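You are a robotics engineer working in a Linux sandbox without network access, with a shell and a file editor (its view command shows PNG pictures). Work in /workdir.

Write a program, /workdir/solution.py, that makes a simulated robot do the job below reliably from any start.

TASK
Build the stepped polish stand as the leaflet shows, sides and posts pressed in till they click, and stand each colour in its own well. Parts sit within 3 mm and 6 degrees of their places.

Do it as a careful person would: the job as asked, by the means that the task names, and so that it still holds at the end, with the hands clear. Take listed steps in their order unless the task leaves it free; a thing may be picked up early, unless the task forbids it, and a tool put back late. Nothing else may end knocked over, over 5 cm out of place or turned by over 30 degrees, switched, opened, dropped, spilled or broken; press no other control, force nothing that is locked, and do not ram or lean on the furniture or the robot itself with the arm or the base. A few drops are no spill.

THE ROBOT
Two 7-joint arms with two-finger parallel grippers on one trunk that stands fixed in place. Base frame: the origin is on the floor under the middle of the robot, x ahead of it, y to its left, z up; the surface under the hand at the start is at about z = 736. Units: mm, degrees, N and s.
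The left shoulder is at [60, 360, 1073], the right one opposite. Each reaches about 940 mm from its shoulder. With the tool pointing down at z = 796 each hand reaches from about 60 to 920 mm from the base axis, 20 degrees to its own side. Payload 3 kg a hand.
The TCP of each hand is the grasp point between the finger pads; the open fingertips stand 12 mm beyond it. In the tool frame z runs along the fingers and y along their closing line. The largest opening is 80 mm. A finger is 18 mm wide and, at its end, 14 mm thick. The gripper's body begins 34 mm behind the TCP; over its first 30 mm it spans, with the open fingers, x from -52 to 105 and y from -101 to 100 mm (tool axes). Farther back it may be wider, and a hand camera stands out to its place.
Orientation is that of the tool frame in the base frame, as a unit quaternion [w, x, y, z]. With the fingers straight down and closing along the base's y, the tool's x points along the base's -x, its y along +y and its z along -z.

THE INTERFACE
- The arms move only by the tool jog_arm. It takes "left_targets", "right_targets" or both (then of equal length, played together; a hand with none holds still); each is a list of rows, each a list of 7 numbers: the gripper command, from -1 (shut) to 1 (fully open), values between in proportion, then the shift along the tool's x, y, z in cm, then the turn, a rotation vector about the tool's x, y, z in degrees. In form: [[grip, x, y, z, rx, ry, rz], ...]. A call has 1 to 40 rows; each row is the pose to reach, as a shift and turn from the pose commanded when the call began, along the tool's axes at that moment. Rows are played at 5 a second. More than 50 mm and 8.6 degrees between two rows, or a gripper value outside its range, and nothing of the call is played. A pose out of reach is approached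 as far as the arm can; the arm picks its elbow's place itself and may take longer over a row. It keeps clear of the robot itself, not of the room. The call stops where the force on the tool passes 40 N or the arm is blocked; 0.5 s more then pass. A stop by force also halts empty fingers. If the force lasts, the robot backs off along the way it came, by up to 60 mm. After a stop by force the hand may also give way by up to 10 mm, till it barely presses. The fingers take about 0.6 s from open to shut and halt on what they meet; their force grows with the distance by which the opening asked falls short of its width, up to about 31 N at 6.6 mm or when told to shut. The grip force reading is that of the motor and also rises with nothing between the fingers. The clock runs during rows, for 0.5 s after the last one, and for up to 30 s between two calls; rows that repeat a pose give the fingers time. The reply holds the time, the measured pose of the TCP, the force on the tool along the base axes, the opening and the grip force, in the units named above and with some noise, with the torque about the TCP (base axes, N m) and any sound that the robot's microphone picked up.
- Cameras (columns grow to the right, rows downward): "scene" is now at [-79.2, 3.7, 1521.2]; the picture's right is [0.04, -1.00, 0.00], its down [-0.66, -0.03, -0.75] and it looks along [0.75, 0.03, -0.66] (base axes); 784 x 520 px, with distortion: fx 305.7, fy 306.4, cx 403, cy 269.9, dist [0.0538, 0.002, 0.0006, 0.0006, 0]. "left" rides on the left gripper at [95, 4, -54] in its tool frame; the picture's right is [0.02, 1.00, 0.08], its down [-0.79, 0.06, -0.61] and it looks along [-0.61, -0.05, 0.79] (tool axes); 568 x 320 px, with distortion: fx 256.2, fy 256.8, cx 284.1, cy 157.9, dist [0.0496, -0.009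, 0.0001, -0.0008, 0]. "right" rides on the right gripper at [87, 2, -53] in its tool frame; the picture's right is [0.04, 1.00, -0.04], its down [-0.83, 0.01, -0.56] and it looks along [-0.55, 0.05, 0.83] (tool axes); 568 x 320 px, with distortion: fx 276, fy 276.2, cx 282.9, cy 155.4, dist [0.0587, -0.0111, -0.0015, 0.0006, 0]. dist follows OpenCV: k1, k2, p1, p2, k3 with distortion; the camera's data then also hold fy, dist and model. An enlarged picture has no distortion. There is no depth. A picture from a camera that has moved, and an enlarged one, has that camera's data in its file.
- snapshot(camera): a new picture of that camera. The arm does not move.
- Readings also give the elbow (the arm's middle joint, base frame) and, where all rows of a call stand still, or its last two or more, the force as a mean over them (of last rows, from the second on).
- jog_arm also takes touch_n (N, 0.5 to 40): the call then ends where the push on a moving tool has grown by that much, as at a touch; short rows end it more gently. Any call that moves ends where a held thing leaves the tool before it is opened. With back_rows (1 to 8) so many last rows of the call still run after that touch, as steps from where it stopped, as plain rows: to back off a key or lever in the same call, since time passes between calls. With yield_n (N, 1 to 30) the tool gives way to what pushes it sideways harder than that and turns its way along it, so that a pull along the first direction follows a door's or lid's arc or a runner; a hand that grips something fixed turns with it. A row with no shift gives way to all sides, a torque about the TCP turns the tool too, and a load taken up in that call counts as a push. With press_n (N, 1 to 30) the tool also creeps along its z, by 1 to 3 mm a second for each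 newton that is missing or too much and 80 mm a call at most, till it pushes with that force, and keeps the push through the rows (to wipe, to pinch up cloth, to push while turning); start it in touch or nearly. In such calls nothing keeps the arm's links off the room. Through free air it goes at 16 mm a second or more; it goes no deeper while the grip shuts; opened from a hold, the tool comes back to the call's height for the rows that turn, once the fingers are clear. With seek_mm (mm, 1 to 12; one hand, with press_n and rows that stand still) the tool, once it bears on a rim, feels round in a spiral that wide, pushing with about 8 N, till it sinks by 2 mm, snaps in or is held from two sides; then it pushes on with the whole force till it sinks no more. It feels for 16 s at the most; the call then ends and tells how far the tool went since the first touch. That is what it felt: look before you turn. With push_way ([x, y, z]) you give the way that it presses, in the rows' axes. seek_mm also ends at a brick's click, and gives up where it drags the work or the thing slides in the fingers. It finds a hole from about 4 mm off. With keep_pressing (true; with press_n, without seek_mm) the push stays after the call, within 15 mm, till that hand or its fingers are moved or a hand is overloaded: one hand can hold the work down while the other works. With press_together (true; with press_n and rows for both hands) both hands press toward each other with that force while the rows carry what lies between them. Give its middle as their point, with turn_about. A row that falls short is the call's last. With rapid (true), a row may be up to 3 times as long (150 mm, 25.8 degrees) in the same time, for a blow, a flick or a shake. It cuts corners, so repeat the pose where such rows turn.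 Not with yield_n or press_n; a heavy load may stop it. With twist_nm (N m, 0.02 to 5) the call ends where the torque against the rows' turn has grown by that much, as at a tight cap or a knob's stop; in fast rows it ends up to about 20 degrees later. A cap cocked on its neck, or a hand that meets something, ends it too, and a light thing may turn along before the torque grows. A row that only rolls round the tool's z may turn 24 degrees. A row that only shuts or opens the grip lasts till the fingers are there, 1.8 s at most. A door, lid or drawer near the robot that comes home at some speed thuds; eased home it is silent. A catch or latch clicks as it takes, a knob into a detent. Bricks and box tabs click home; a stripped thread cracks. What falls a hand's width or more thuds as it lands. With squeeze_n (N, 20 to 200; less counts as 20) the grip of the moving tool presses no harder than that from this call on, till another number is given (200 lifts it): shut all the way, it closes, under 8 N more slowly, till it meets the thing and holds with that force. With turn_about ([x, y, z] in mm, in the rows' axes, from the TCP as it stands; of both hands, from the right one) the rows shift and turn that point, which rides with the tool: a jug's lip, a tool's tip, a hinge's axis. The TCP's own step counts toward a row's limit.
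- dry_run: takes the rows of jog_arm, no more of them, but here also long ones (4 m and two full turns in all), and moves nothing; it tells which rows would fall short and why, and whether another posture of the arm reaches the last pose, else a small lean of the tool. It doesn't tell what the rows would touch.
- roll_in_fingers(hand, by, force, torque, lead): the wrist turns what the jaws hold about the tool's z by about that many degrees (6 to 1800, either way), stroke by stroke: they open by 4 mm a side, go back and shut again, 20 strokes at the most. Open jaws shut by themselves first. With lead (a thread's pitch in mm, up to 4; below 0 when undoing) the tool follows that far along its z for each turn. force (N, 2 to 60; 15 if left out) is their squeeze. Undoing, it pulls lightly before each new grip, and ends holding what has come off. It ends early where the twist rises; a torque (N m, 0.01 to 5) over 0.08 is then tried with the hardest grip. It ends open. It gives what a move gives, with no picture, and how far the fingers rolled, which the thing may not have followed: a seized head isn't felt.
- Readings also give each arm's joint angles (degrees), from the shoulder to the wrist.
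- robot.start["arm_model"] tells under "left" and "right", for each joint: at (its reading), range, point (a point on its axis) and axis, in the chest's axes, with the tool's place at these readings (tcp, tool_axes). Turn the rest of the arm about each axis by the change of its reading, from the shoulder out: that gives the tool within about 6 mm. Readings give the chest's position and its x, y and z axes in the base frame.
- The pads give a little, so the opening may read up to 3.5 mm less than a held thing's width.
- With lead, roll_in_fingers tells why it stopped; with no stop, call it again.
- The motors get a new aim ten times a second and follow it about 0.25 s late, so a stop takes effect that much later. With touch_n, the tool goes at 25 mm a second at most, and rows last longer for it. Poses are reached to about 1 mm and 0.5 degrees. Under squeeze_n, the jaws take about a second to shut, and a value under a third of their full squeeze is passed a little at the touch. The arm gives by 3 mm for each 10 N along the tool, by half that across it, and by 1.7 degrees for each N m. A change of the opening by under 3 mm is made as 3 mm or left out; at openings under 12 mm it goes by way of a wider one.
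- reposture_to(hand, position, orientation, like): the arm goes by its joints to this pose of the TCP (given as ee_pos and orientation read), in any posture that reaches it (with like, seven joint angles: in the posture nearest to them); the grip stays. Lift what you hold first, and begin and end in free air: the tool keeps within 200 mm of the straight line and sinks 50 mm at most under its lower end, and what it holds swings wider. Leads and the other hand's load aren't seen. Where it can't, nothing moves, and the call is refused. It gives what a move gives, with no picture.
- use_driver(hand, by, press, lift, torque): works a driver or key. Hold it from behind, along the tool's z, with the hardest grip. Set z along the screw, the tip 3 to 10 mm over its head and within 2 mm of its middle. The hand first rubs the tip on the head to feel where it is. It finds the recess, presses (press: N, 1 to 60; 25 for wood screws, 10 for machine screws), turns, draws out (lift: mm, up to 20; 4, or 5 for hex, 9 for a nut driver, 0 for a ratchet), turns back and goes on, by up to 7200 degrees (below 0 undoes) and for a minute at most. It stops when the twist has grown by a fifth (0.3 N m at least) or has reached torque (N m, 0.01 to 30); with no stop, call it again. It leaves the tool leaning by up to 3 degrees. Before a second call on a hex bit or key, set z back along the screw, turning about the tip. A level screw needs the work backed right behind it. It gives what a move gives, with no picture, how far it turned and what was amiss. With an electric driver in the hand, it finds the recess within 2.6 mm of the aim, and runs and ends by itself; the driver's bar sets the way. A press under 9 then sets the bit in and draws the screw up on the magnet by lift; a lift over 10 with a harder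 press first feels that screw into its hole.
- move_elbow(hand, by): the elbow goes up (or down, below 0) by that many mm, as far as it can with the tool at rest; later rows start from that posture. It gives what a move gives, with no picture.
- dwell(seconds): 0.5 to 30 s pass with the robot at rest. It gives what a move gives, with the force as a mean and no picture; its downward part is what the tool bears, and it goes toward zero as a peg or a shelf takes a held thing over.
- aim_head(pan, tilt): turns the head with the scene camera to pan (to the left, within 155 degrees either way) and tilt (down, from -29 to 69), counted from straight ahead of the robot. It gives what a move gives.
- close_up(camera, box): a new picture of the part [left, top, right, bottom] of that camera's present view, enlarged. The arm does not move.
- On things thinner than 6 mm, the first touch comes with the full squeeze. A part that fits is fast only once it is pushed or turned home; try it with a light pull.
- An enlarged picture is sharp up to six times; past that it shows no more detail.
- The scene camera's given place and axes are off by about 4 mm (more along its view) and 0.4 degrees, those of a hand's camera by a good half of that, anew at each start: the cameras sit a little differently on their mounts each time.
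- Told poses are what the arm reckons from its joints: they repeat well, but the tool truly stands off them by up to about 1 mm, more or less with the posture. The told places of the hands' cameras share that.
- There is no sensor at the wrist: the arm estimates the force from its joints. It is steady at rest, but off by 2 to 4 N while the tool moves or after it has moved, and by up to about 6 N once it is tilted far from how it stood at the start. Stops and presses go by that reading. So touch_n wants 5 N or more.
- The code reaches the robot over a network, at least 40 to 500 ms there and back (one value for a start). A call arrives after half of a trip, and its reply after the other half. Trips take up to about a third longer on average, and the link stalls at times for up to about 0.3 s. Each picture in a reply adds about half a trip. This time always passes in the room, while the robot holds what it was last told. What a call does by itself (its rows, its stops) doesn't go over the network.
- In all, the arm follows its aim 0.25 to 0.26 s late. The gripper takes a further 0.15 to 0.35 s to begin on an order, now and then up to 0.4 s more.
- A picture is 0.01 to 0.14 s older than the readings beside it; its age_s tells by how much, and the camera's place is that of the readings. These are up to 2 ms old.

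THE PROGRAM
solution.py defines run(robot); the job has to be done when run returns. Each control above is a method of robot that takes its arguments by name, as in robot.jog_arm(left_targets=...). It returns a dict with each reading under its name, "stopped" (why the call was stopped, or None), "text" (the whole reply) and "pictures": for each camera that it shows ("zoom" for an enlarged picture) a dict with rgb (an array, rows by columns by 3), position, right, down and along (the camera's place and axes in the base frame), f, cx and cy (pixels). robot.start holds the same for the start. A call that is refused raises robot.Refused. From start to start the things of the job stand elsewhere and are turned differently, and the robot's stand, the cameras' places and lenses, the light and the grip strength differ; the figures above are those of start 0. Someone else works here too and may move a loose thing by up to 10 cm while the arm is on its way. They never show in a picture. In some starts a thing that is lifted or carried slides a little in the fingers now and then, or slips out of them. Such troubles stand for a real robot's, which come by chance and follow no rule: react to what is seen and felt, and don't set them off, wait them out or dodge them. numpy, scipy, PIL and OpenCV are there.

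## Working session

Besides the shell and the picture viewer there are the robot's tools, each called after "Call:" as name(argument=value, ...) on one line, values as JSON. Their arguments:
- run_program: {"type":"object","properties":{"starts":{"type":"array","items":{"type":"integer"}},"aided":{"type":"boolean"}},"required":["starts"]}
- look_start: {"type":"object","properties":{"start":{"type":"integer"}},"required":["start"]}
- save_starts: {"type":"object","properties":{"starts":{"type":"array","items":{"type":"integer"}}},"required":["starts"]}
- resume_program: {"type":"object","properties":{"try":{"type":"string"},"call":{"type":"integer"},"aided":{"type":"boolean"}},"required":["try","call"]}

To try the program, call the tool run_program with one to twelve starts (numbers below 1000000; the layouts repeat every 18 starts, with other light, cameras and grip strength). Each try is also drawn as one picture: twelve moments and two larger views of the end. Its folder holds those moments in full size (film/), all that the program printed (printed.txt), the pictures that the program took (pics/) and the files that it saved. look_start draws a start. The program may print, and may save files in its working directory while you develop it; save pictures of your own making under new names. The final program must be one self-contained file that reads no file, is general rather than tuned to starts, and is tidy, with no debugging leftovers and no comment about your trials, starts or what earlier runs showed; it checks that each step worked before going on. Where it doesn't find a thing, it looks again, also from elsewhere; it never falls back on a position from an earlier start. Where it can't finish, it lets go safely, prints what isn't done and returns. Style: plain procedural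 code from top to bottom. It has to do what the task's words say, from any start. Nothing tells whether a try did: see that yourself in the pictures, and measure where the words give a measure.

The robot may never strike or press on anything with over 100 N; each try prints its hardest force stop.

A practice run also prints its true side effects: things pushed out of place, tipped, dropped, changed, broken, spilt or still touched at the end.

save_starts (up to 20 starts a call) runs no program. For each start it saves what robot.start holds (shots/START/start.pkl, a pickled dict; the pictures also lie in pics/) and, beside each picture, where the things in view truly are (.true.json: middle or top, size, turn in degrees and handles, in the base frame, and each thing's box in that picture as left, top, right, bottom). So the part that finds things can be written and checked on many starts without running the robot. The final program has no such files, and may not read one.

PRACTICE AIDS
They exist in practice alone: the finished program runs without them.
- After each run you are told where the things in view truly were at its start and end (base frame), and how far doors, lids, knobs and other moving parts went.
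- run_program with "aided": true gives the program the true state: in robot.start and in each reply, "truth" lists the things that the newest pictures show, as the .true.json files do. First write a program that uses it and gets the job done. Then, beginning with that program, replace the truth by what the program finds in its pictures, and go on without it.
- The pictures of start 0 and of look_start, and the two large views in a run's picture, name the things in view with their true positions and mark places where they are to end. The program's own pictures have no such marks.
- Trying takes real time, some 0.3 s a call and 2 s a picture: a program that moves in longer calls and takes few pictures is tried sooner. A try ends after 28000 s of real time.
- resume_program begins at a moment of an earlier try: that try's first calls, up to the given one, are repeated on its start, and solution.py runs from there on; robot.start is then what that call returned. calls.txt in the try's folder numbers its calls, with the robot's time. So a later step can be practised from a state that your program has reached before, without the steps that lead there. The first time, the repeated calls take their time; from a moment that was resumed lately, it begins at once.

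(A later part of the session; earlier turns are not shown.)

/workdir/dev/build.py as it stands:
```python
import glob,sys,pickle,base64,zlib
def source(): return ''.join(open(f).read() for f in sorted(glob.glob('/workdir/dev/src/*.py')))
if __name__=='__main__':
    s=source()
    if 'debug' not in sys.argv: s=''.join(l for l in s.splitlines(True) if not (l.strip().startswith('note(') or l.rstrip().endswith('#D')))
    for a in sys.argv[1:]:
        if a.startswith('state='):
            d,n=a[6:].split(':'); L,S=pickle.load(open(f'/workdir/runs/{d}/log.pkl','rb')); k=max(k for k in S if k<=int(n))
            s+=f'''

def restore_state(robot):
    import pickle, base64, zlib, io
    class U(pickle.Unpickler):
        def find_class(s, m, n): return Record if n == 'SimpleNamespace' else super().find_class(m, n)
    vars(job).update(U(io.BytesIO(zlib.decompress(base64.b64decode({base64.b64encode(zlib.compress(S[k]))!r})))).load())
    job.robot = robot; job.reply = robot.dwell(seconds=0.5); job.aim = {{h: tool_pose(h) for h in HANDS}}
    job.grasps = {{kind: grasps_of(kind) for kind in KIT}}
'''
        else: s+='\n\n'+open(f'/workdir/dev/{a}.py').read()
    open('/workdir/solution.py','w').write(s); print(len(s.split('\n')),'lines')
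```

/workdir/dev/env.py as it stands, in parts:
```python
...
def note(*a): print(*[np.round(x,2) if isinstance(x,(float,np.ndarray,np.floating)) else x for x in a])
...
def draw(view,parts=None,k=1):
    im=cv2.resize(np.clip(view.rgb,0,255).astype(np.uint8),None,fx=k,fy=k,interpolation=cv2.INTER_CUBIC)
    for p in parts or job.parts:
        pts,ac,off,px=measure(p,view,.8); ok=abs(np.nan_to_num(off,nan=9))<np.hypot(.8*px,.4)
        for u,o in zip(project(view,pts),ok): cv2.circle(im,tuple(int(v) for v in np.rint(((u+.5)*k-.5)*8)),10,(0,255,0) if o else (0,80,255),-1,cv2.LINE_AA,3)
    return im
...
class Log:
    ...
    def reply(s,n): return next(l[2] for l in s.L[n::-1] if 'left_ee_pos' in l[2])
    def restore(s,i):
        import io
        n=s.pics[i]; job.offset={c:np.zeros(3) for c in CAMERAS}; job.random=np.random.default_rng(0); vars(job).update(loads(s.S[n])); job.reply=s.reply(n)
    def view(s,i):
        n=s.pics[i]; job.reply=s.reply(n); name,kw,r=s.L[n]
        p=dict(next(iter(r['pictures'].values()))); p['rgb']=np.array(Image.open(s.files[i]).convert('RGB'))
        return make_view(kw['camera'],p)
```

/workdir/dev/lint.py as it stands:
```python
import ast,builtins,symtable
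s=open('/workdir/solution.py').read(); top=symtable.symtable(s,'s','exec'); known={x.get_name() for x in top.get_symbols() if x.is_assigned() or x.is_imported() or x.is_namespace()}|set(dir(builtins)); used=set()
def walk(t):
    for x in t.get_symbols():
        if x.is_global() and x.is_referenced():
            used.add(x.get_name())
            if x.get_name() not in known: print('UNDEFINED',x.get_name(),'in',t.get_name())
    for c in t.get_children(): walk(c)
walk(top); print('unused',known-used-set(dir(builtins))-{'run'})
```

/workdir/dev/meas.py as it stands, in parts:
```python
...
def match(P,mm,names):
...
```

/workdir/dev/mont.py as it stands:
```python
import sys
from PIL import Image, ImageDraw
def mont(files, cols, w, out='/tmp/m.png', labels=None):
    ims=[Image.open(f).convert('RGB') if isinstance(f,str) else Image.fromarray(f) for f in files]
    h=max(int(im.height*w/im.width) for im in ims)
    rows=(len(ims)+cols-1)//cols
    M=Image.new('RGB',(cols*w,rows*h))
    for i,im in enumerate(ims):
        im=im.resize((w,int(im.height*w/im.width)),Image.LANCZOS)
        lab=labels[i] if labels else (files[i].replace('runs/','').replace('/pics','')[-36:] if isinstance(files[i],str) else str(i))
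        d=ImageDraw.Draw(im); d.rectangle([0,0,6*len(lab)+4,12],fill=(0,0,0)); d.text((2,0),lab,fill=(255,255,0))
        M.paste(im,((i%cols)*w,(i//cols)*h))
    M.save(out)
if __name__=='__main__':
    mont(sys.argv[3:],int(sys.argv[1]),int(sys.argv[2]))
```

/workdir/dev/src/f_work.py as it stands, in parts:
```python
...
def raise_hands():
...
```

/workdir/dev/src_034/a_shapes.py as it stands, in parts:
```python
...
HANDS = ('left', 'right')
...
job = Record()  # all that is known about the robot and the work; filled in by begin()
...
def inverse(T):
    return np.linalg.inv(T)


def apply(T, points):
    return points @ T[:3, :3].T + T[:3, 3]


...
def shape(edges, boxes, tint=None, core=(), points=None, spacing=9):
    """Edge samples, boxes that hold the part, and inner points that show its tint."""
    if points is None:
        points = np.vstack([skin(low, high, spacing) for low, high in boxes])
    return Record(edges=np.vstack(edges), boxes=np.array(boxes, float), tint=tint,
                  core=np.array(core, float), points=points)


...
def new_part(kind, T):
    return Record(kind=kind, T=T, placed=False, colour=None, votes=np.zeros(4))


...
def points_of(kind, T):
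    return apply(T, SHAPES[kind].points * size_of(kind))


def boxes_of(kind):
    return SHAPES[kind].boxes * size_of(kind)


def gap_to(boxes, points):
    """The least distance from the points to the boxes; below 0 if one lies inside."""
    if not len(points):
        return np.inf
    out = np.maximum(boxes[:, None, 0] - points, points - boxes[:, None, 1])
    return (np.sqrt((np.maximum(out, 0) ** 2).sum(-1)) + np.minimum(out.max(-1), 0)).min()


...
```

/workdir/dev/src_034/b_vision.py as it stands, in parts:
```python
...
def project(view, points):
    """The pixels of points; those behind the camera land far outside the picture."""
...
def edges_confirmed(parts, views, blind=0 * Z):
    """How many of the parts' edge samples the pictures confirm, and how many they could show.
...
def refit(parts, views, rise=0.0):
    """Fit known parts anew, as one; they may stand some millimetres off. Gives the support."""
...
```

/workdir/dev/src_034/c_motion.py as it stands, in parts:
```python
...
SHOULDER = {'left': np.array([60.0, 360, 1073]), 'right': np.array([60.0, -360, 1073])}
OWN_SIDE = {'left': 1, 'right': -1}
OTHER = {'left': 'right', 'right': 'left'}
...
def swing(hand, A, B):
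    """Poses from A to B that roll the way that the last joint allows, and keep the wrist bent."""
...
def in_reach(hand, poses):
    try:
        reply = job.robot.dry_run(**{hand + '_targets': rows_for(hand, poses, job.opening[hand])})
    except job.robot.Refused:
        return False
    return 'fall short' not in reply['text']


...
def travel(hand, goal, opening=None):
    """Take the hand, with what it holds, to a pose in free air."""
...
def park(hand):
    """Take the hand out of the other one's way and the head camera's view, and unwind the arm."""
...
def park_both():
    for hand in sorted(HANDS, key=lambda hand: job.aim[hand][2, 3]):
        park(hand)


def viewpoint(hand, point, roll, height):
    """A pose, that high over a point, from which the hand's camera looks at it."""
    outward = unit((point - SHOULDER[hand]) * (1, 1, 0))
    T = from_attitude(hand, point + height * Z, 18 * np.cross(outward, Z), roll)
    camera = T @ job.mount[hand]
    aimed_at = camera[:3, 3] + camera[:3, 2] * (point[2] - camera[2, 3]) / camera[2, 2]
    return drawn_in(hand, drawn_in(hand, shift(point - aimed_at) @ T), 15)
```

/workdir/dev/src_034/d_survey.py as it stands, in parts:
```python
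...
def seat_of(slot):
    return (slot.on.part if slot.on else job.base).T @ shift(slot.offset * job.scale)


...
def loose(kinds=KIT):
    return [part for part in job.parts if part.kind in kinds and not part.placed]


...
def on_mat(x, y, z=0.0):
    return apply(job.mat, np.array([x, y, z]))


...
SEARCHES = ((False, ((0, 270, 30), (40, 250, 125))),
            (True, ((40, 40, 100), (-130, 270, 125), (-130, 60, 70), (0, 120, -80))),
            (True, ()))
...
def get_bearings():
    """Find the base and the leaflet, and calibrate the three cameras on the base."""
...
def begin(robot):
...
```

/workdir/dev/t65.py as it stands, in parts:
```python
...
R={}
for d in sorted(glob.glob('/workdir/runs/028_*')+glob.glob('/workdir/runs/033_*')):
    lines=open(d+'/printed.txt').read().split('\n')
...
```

View /tmp/m.png

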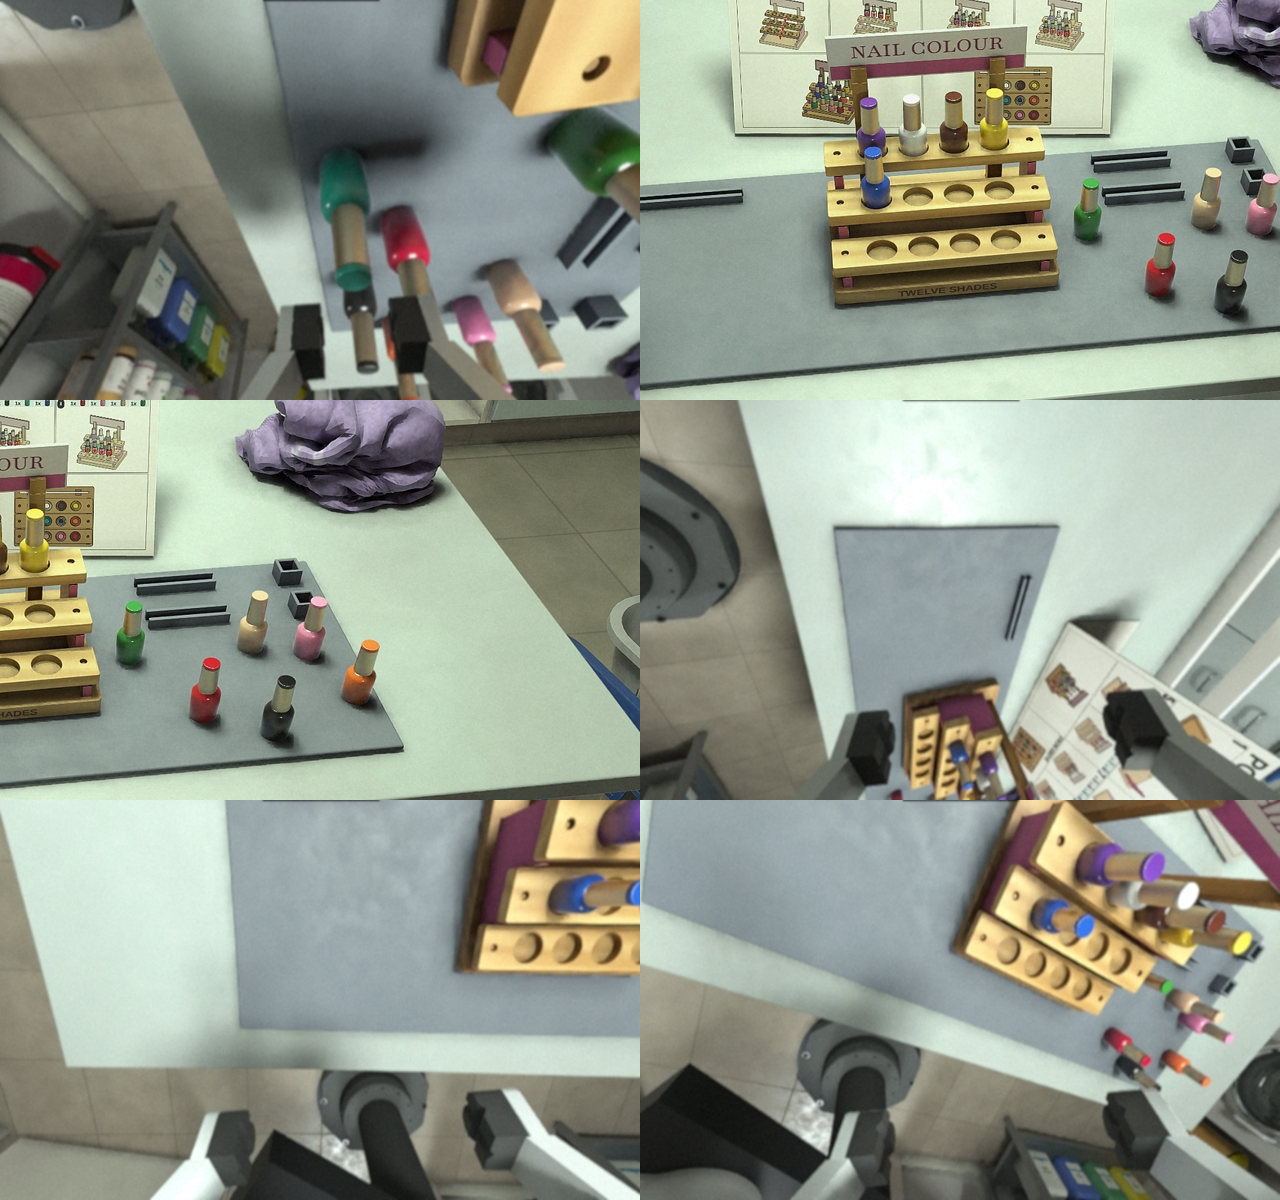

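```bash
cd /workdir/dev; cat > exp035.py <<'E'
def run(robot):
    begin(robot); raise_hands(); get_bearings()
    job.floor = job.mat[2, 3] - 9
    for slot in job.slots[:8]:
        p = new_part(slot.kind, seat_of(slot)); p.placed = True; slot.part = p; job.parts.append(p)
    park_both()
    for fallen, lookouts in SEARCHES:
        for hand in HANDS:
            for x, y, roll in lookouts:
                try:
                    park(OTHER[hand])
                    goal = viewpoint(hand, on_mat(x, y * OWN_SIDE[hand]), -roll * OWN_SIDE[hand], 260)
                    ok = in_reach(hand, swing(hand, job.aim[hand], goal))
                    travel(hand, goal, 80)
                    note('LOOK', hand, x, y, roll, ok, np.array(job.reply[hand + '_joint angles']).round(), np.linalg.norm((goal[:3, 3] - SHOULDER[hand])[:2]))
                except Setback as e:
                    note('FAIL', hand, x, y, roll, ok, e, np.array(job.reply[hand + '_joint angles']).round(), np.linalg.norm((goal[:3, 3] - SHOULDER[hand])[:2]), [l for l in job.reply['text'].split('\n') if 'reach' in l])
                    raise_hands(); park(hand)
    park_both()
E
python3 build.py exp035 debug; python3 lint.py
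```

```text
2286 lines
unused set()
```

Call:
run_program(starts=[314,307,316,306])

```text
start 314: the program ran to its end; ended at 116 s after 45 calls; force stops 0; side effects: none; picture: runs/035_start314/film.png
truly, at the start (base frame, mm): header sign middle [586.0, 645.0, 768.0], turned 121.0 degrees; bottle ledge middle [417.0, 528.0, 749.0], turned -59.0 degrees; green tester bottle middle [708.0, 253.0, 778.0], turned 165.0 degrees; beige tester bottle middle [772.0, 149.0, 778.0], turned -25.0 degrees; pink tester bottle middle [786.0, 96.0, 778.0], turned 164.0 degrees; red tester bottle middle [658.0, 163.0, 778.0], turned 25.0 degrees; bottle ledge middle [473.0, 571.0, 749.0], turned 118.0 degrees; blue tester bottle middle [699.0, 45.0, 778.0], turned -51.0 degrees; teal tester bottle middle [602.0, 184.0, 778.0], turned -100.0 degrees; black tester bottle middle [662.0, 96.0, 778.0], turned -167.0 degrees; orange tester bottle middle [741.0, 39.0, 778.0], turned 62.0 degrees; bottle ledge middle [523.0, 620.0, 749.0], turned 127.0 degrees; purple tester bottle middle [623.0, 121.0, 778.0], turned 136.0 degrees; white tester bottle middle [702.0, 108.0, 778.0], turned 176.0 degrees; brown tester bottle middle [639.0, 210.0, 778.0], turned 153.0 degrees; yellow tester bottle middle [745.0, 193.0, 778.0], turned 162.0 degrees
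truly, at the end (base frame, mm): header sign middle [586.0, 645.0, 768.0], turned 121.0 degrees; bottle ledge middle [417.0, 528.0, 749.0], turned -59.0 degrees; green tester bottle middle [708.0, 253.0, 778.0], turned 165.0 degrees; beige tester bottle middle [772.0, 149.0, 778.0], turned -25.0 degrees; pink tester bottle middle [786.0, 96.0, 778.0], turned 164.0 degrees; red tester bottle middle [658.0, 163.0, 778.0], turned 25.0 degrees; bottle ledge middle [473.0, 571.0, 749.0], turned 118.0 degrees; blue tester bottle middle [699.0, 45.0, 778.0], turned -51.0 degrees; teal tester bottle middle [602.0, 184.0, 778.0], turned -100.0 degrees; black tester bottle middle [662.0, 96.0, 778.0], turned -167.0 degrees; orange tester bottle middle [741.0, 39.0, 778.0], turned 62.0 degrees; bottle ledge middle [523.0, 620.0, 749.0], turned 127.0 degrees; purple tester bottle middle [623.0, 121.0, 778.0], turned 136.0 degrees; white tester bottle middle [702.0, 108.0, 778.0], turned 176.0 degrees; brown tester bottle middle [639.0, 210.0, 778.0], turned 153.0 degrees; yellow tester bottle middle [745.0, 193.0, 778.0], turned 162.0 degrees

start 307: the program ran to its end; ended at 124 s after 43 calls; force stops 0; side effects: none; picture: runs/035_start307/film.png
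truly, at the start (base frame, mm): header sign middle [869.0, 101.0, 779.0], turned 78.0 degrees; bottle ledge middle [652.0, 158.0, 760.0], turned 88.0 degrees; green tester bottle middle [625.0, -265.0, 790.0], turned -153.0 degrees; beige tester bottle middle [625.0, -418.0, 790.0], turned 72.0 degrees; pink tester bottle middle [643.0, -311.0, 790.0], turned -8.0 degrees; red tester bottle middle [614.0, -488.0, 790.0], turned 142.0 degrees; bottle ledge middle [722.0, 119.0, 760.0], turned 77.0 degrees; blue tester bottle middle [593.0, -387.0, 790.0], turned 17.0 degrees; teal tester bottle middle [537.0, -387.0, 790.0], turned -123.0 degrees; black tester bottle middle [550.0, -482.0, 790.0], turned -150.0 degrees; orange tester bottle middle [537.0, -347.0, 790.0], turned -27.0 degrees; bottle ledge middle [791.0, 123.0, 760.0], turned 73.0 degrees; purple tester bottle middle [633.0, -360.0, 790.0], turned 11.0 degrees; white tester bottle middle [596.0, -319.0, 790.0], turned -103.0 degrees; brown tester bottle middle [563.0, -257.0, 790.0], turned 176.0 degrees; yellow tester bottle middle [528.0, -443.0, 790.0], turned 26.0 degrees
truly, at the end (base frame, mm): header sign middle [869.0, 101.0, 779.0], turned 78.0 degrees; bottle ledge middle [652.0, 158.0, 760.0], turned 88.0 degrees; green tester bottle middle [625.0, -265.0, 790.0], turned -153.0 degrees; beige tester bottle middle [625.0, -418.0, 790.0], turned 72.0 degrees; pink tester bottle middle [643.0, -311.0, 790.0], turned -8.0 degrees; red tester bottle middle [614.0, -488.0, 790.0], turned 142.0 degrees; bottle ledge middle [722.0, 119.0, 760.0], turned 77.0 degrees; blue tester bottle middle [593.0, -387.0, 790.0], turned 17.0 degrees; teal tester bottle middle [537.0, -387.0, 790.0],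 turned -123.0 degrees; black tester bottle middle [550.0, -482.0, 790.0], turned -150.0 degrees; orange tester bottle middle [537.0, -347.0, 790.0], turned -27.0 degrees; bottle ledge middle [791.0, 123.0, 760.0], turned 73.0 degrees; purple tester bottle middle [633.0, -360.0, 790.0], turned 11.0 degrees; white tester bottle middle [596.0, -319.0, 790.0], turned -103.0 degrees; brown tester bottle middle [563.0, -257.0, 790.0], turned 176.0 degrees; yellow tester bottle middle [528.0, -443.0, 790.0], turned 26.0 degrees

start 316: the program ran to its end; ended at 125 s after 43 calls; force stops 0; side effects: none; picture: runs/035_start316/film.png
truly, at the start (base frame, mm): header sign middle [782.0, 460.0, 775.0], turned 103.0 degrees; bottle ledge middle [547.0, 429.0, 755.0], turned 96.0 degrees; blue tester bottle middle [760.0, -47.0, 785.0], turned -80.0 degrees; beige tester bottle middle [763.0, -164.0, 785.0], turned -88.0 degrees; pink tester bottle middle [676.0, -195.0, 785.0], turned 111.0 degrees; red tester bottle middle [646.0, -77.0, 785.0], turned 75.0 degrees; bottle ledge middle [630.0, 443.0, 755.0], turned 106.0 degrees; black tester bottle middle [775.0, -99.0, 785.0], turned 87.0 degrees; white tester bottle middle [643.0, 6.0, 785.0], turned -115.0 degrees; orange tester bottle middle [725.0, -145.0, 785.0], turned -97.0 degrees; teal tester bottle middle [677.0, -131.0, 785.0], turned -148.0 degrees; bottle ledge middle [702.0, 458.0, 755.0], turned 110.0 degrees; yellow tester bottle middle [813.0, -152.0, 785.0], turned 31.0 degrees; purple tester bottle middle [710.0, -63.0, 785.0], turned 115.0 degrees; brown tester bottle middle [782.0, 26.0, 785.0], turned -19.0 degrees; green tester bottle middle [723.0, 19.0, 785.0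], turned -173.0 degrees
truly, at the end (base frame, mm): header sign middle [782.0, 460.0, 775.0], turned 103.0 degrees; bottle ledge middle [547.0, 429.0, 755.0], turned 96.0 degrees; blue tester bottle middle [760.0, -47.0, 785.0], turned -80.0 degrees; beige tester bottle middle [763.0, -164.0, 785.0], turned -88.0 degrees; pink tester bottle middle [676.0, -195.0, 785.0], turned 111.0 degrees; red tester bottle middle [646.0, -77.0, 785.0], turned 75.0 degrees; bottle ledge middle [630.0, 443.0, 755.0], turned 106.0 degrees; black tester bottle middle [775.0, -99.0, 785.0], turned 87.0 degrees; white tester bottle middle [643.0, 6.0, 785.0], turned -115.0 degrees; orange tester bottle middle [725.0, -145.0, 785.0], turned -97.0 degrees; teal tester bottle middle [677.0, -131.0, 785.0], turned -148.0 degrees; bottle ledge middle [702.0, 458.0, 755.0], turned 110.0 degrees; yellow tester bottle middle [813.0, -152.0, 785.0], turned 31.0 degrees; purple tester bottle middle [710.0, -63.0, 785.0], turned 115.0 degrees; brown tester bottle middle [782.0, 26.0, 785.0], turned -19.0 degrees; green tester bottle middle [723.0, 19.0, 785.0], turned -173.0 degrees

start 306: the program ran to its end; ended at 130 s after 43 calls; force stops 0; side effects: none; picture: runs/035_start306/film.png
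truly, at the start (base frame, mm): header sign middle [829.0, 291.0, 768.0], turned 92.0 degrees; bottle ledge middle [613.0, 293.0, 750.0], turned 83.0 degrees; black tester bottle middle [692.0, -127.0, 779.0], turned 102.0 degrees; beige tester bottle middle [729.0, -305.0, 779.0], turned -9.0 degrees; pink tester bottle middle [607.0, -124.0, 779.0], turned -77.0 degrees; red tester bottle middle [729.0, -114.0, 779.0], turned 50.0 degrees; bottle ledge middle [692.0, 281.0, 750.0], turned 90.0 degrees; teal tester bottle middle [671.0, -259.0, 779.0], turned -120.0 degrees; yellow tester bottle middle [676.0, -311.0, 779.0], turned -32.0 degrees; blue tester bottle middle [638.0, -289.0, 779.0], turned 62.0 degrees; purple tester bottle middle [733.0, -254.0, 779.0], turned 60.0 degrees; bottle ledge middle [768.0, 280.0, 750.0], turned 97.0 degrees; green tester bottle middle [723.0, -176.0, 779.0], turned 109.0 degrees; white tester bottle middle [634.0, -240.0, 779.0], turned -39.0 degrees; brown tester bottle middle [676.0, -172.0, 779.0], turned -115.0 degrees; orange tester bottle middle [638.0, -194.0, 779.0], turned 77.0 degrees
truly, at the end (base frame, mm): header sign middle [829.0, 291.0, 768.0], turned 92.0 degrees; bottle ledge middle [613.0, 293.0, 750.0], turned 83.0 degrees; black tester bottle middle [692.0, -127.0, 779.0], turned 102.0 degrees; beige tester bottle middle [729.0, -305.0, 779.0], turned -9.0 degrees; pink tester bottle middle [607.0, -124.0, 779.0], turned -77.0 degrees; red tester bottle middle [729.0, -114.0, 779.0], turned 50.0 degrees; bottle ledge middle [692.0, 281.0, 750.0], turned 90.0 degrees; teal tester bottle middle [671.0, -259.0, 779.0], turned -120.0 degrees; yellow tester bottle middle [676.0, -311.0, 779.0],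 turned -32.0 degrees; blue tester bottle middle [638.0, -289.0, 779.0], turned 62.0 degrees; purple tester bottle middle [733.0, -254.0, 779.0], turned 60.0 degrees; bottle ledge middle [768.0, 280.0, 750.0], turned 97.0 degrees; green tester bottle middle [723.0, -176.0, 779.0], turned 109.0 degrees; white tester bottle middle [634.0, -240.0, 779.0], turned -39.0 degrees; brown tester bottle middle [676.0, -172.0, 779.0], turned -115.0 degrees; orange tester bottle middle [638.0, -194.0, 779.0], turned 77.0 degrees
```

```bash
cd /workdir/dev; python3 build.py; for d in ../runs/035_*; do echo $d; grep -E "LOOK|FAIL" $d/printed.txt | cut -c1-330; done
```

```text
2204 lines
../runs/035_start306
[17 58s] LOOK left 0 270 30 True [ 25.   4. -30. 132.  10.  28. -94.] 577.3
[19 63s] LOOK left 40 250 125 True [  19.   26.  -15.  100.   10.   37. -176.] 717.07
[22 73s] LOOK right 0 270 30 True [ 18.  11. -19. 122.  13.  31. -95.] 623.3
[24 78s] LOOK right 40 250 125 True [  13.   32.   -2.   89.    1.   41. -170.] 756.25
[27 90s] LOOK left 40 40 100 True [  28.   35.  -12.   85.   12.   43. -155.] 768.06
[29 94s] LOOK left -130 270 125 True [  23.   -2.  -17.  138.   -1.   26. -170.] 545.99
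[31 97s] LOOK left -130 60 70 True [  28.    4.  -10.  131.    6.   28. -128.] 581.09
[33 103s] LOOK left 0 120 -80 True [ 27.  -9.  -4. 146.  -7.  25.  47.] 500.35
[36 113s] LOOK right 40 40 100 True [  22.   44.    2.   69.   -1.   50. -147.] 811.33
[38 117s] LOOK right -130 270 125 True [  13.    4.   -0.  130.   -1.   27. -168.] 585.24
[40 120s] LOOK right -130 60 70 True [  21.   10.    3.  122.    3.   30. -125.] 626.78
[42 126s] LOOK right 0 120 -80 True [ 25.  -7.   2. 143.  -3.  26.  44.] 516.33
../runs/035_start307
[17 55s] LOOK left 0 270 30 True [  33.   13.  -28.  117.   18.   34. -100.] 640.04
[19 59s] LOOK left 40 250 125 True [  24.   43.   -8.   70.    7.   50. -174.] 809.18
[22 69s] LOOK right 0 270 30 True [ 10. -21. -31. 154. -11.  28. -83.] 452.36
[24 73s] LOOK right 40 250 125 True [  23.   15.  -31.  116.   16.   34. -185.] 647.64
[27 86s] LOOK left 40 40 100 True [  33.   52.   -8.   54.    9.   57. -152.] 839.44
[29 89s] LOOK left -130 270 125 True [  26.   12.   -8.  119.    4.   32. -174.] 638.04
[31 92s] LOOK left -130 60 70 True [  38.   14.  -11.  116.   10.   34. -131.] 649.41
[33 97s] LOOK left 0 120 -80 True [ 52.  -2. -14. 136.  -7.  28.  50.] 550.55
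[36 108s] LOOK right 40 40 100 True [  31.   22.  -25.  105.   18.   38. -164.] 693.14
[38 111s] LOOK right -130 270 125 True [  22.  -16.  -30.  150.  -13.   27. -167.] 477.36
[40 114s] LOOK right -130 60 70 True [  26.  -12.  -20.  147.    0.   27. -130.] 493.85
[42 120s] LOOK right 0 120 -80 True [  2. -19.  23. 153.   6.  27.  45.] 456.71
../runs/035_start314
[17 50s] LOOK left 0 270 30 True [-36. -22. -16. 158.   1.  27. -97.] 430.0
[19 54s] LOOK left 40 250 125 True [ -11.    2.  -17.  133.    1.   27. -170.] 573.42
[22 63s] LOOK right 0 270 30 True [ 41.  33. -17.  89.  17.  43. -93.] 754.21
[24 67s] LOOK right 40 250 125 True [  35.   51.    0.   56.    0.   55. -172.] 834.91
[27 79s] LOOK left 40 40 100 True [  -7.    9.   -5.  124.    4.   29. -152.] 616.45
[29 81s] LOOK left -130 270 125 True [ -20.  -25.  -11.  161.  -10.   26. -162.] 417.81
[31 83s] LOOK left -130 60 70 True [ -12.  -22.   -3.  158.    6.   26. -134.] 430.62
[33 88s] FAIL left 0 120 -80 False the left arm fell short [-51. -99.  62. 174.  72.  86.   0.] 282.72 ['left hand out of reach, approached as far as the arm can: row 23 (row 23: joint 2, 4 at its end (1 is at the shoulder); short by 6.0 mm and 4.0 degrees)']
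[37 101s] LOOK right 40 40 100 True [  46.   50.   -1.   58.    3.   54. -150.] 832.14
[39 103s] LOOK right -130 270 125 True [  36.   30.   -1.   92.    2.   40. -172.] 744.52
[41 105s] LOOK right -130 60 70 True [  48.   30.   -4.   92.    6.   41. -126.] 744.38
[43 110s] LOOK right 0 120 -80 True [ 83.  28. -35. 101.  22.  39.  28.] 708.5
../runs/035_start316
[17 56s] LOOK left 0 270 30 True [ 10.  -4. -33. 139.   6.  28. -96.] 538.4
[19 60s] LOOK left 40 250 125 True [  11.   23.  -19.  104.   12.   37. -178.] 701.39
[22 70s] LOOK right 0 270 30 True [  24.   20.  -19.  108.   17.   36. -100.] 680.27
[24 74s] LOOK right 40 250 125 True [  20.   52.   -1.   54.    1.   56. -172.] 838.52
[27 87s] LOOK left 40 40 100 True [  19.   31.  -16.   90.   14.   42. -157.] 749.76
[29 91s] LOOK left -130 270 125 True [  15.   -5.  -21.  141.   -4.   26. -167.] 530.23
[31 94s] LOOK left -130 60 70 True [  19.   -0.  -14.  135.    6.   28. -131.] 558.51
[33 100s] LOOK left 0 120 -80 True [  4. -25.  16. 160.   5.  27.  44.] 421.21
[36 110s] LOOK right 40 40 100 True [  30.   50.   -1.   57.    2.   55. -150.] 834.83
[38 113s] LOOK right -130 270 125 True [  21.   21.   -1.  105.    2.   36. -172.] 697.87
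[40 116s] LOOK right -130 60 70 True [  33.   23.   -5.  102.    8.   37. -131.] 705.74
[42 121s] LOOK right 0 120 -80 True [ 62.   4. -21. 130.  -4.  29.  49.] 583.78
```

```bash
cd /workdir/dev; ls ../runs/034_start311/pics | grep png | head -120 | sed 's/.png//' | tr '\n' ' '
```

```text
000_left 000_right 000_scene 004_scene 005_zoom 006_zoom 009_left 012_left 016_right 019_right 022_zoom 023_zoom 024_zoom 026_left 029_left 033_right 036_right 039_zoom 043_right 055_right 056_zoom 077_right 082_right 094_right 095_zoom 116_right 119_right 123_zoom 124_zoom 125_zoom 127_left 130_left 135_right 137_right 141_right 144_zoom 145_zoom 146_zoom 149_left 151_left 154_right 157_right 161_right 164_zoom 165_zoom 166_zoom 168_left 171_left 174_right 176_right 180_right 183_zoom 184_zoom 185_zoom 187_left 189_left 193_right 195_right 199_right 202_zoom 203_zoom 204_zoom 206_left 208_left 213_right 215_right 219_right 222_zoom 223_zoom 224_zoom 226_left 228_left 232_right 234_right 237_right 241_zoom 242_zoom 243_zoom 245_left 247_left 250_right 253_right 256_right 261_zoom 262_zoom 263_zoom 265_left 267_left 270_right 272_right 276_right 285_right 286_zoom 305_right 308_zoom 309_zoom 310_zoom 313_right 323_right 324_zoom 368_right 372_left 382_left 383_zoom 398_left 400_zoom 401_zoom 402_zoom 405_left 415_left 416_zoom 429_left 432_left 439_left 440_zoom 452_left 455_left 462_left 463_zoom 477_left 
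```

```bash
cd /workdir/runs/034_start311/pics; python3 /workdir/dev/mont.py 2 640 023_zoom.png 036_right.png 119_right.png 141_right.png 276_right.png 305_right.png 313_right.png 368_right.png
```

```text
(no output)
```

View /tmp/m.png

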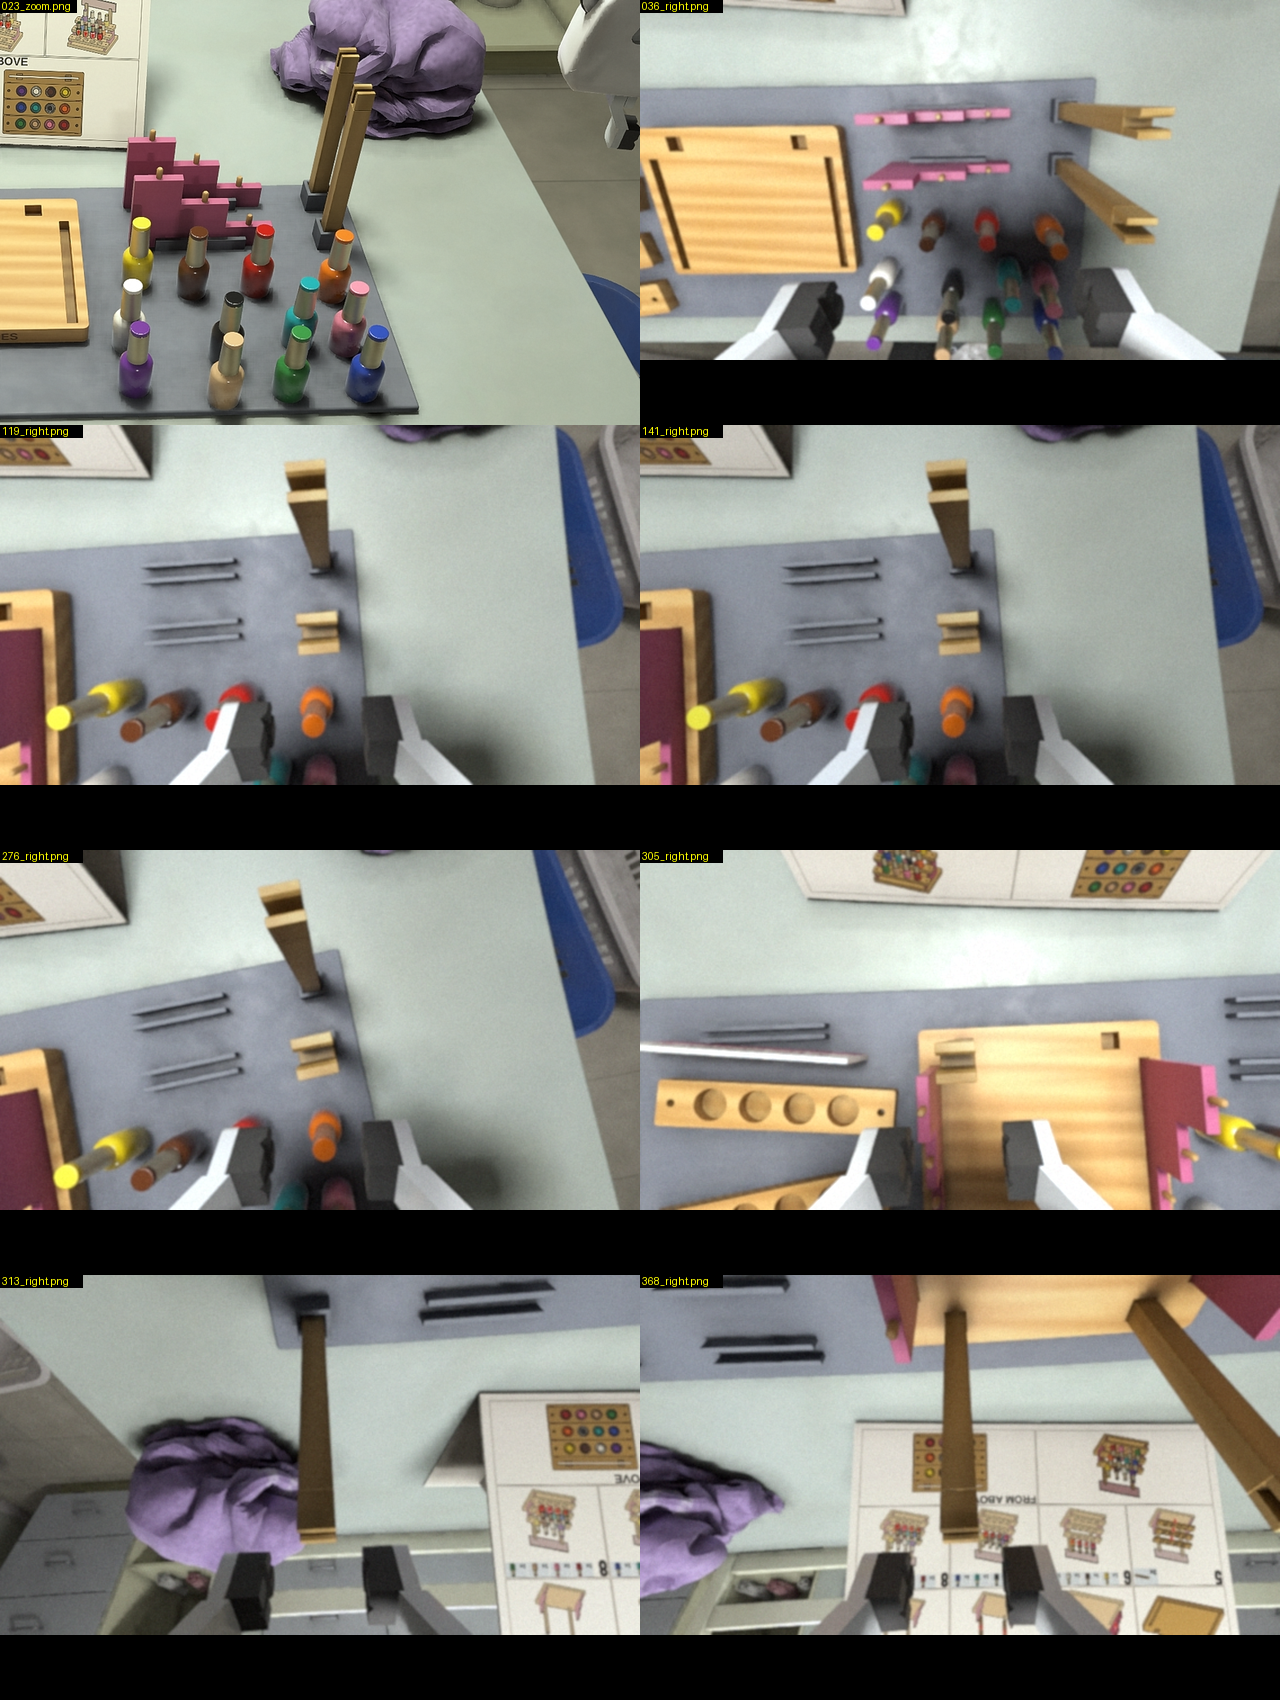

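```bash
cd /workdir/dev; export OMP_NUM_THREADS=1; cat ../runs/034_start311/pics/119_right.json | head -c 900; echo; grep -h -B1 "pick look" ../runs/0{28,33}_*/printed.txt | grep -A1 -E "PLAN .*post" | grep pick | awk '{print $5}' | sort | head -12 | tr '\n' ' '; echo; grep -h "pick look" ../runs/0{28,33}_*/printed.txt | awk '{print $5}' | sort | head -30 | tr '\n' ' '
```

```text
{"position": [796.5, -303.3, 1037.4], "right": [-0.0303, -0.9994, -0.0153], "down": [-0.9988, 0.031, -0.039], "along": [0.0395, 0.0141, -0.9992], "f": 260.9, "cx": 290.1, "cy": 158.0, "fy": 260.5, "dist": [0.0693, -0.0221, 0.0004, -0.0002, 0], "model": "radial", "age_s": 0.021}
0.58 0.59 0.62 0.68 0.69 0.7 0.7 0.73 0.73 0.74 0.75 0.75 
0.05 0.07 0.53 0.58 0.59 0.62 0.65 0.67 0.68 0.68 0.69 0.69 0.7 0.7 0.7 0.7 0.71 0.72 0.72 0.72 0.72 0.73 0.73 0.73 0.73 0.74 0.74 0.74 0.74 0.74 
```

```bash
cd /workdir/dev; export OMP_NUM_THREADS=1; grep -E "pick look 0\.(5|6[0-8])" ../runs/0{28,33}_*/printed.txt | cut -c1-140; cat > t67.py <<'E'
from env import *
import re
ims=[]
for d in sorted(glob.glob('/workdir/runs/028_*')+glob.glob('/workdir/runs/033_*')):
    for l in open(d+'/printed.txt'):
        m=re.match(r'\[(\d+) .*pick look (0\.5\d*|0\.6[0-5]) ',l)
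        if m:
            G=Log(d.split('/')[-1]); i=G.pics.index(int(m[1])); G.restore(i); v=G.view(i)
            tool=job.tried[-1]
            part=min(loose(),key=lambda p:gap_to(boxes_of(p.kind),apply(inverse(p.T),tool[None,:3,3])))
            s=refit([part],[v],.3); print(d,m[1],part.kind,s,edges_confirmed([part],[v]))
            im=draw(v,[part],3); c=np.clip(project(v,points_of(part.kind,part.T)).mean(0)*3,250,np.array(im.shape[1::-1])-250).astype(int)
            ims.append(im[c[1]-250:c[1]+250,c[0]-250:c[0]+250])
mont(ims,3,430)
E
python3 t67.py
```

```text
../runs/028_start116/printed.txt:[115 284s] pick look 0.59 [-0.72 -1.72 -0.01  0.    0.    2.29]
../runs/033_start198/printed.txt:[122 270s] pick look 0.62 [-0.68  0.52  0.01  0.    0.    0.12]
../runs/033_start206/printed.txt:[119 251s] pick look 0.58 [0.33 0.01 0.   0.   0.   2.12]
../runs/033_start206/printed.txt:[325 614s] pick look 0.67 [-0.2  -0.52  0.04  0.    0.    0.67]
../runs/033_start206/printed.txt:[348 653s] pick look 0.65 [-0.02  0.5  -0.04  0.    0.   -0.99]
../runs/033_start211/printed.txt:[241 454s] pick look 0.53 [-1.67  4.04  0.15  0.   -0.   -0.05]
../runs/033_start212/printed.txt:[142 290s] pick look 0.68 [-0.38 -0.45  0.    0.    0.    1.81]
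../runs/033_start213/printed.txt:[403 737s] pick look 0.68 [-1.12  0.51  0.36  0.    0.   -0.35]
/workdir/runs/028_start116 115 post 0.5865707892108856 (np.float64(46.0229942528732), np.float64(72.03599100449719))
/workdir/runs/033_start198 122 post 0.6210565966956302 (np.float64(34.01699575212367), np.float64(50.02499375312305))
/workdir/runs/033_start206 119 post 0.5823922736393189 (np.float64(41.0204948775609), np.float64(66.03299175412242))
/workdir/runs/033_start206 348 bottle 0.6512316092699477 (np.float64(42.02099475262336), np.float64(60.02999250374766))
/workdir/runs/033_start211 241 ledge 0.5326427484439175 (np.float64(83.04148963018426), np.float64(140.06998250874454))
```

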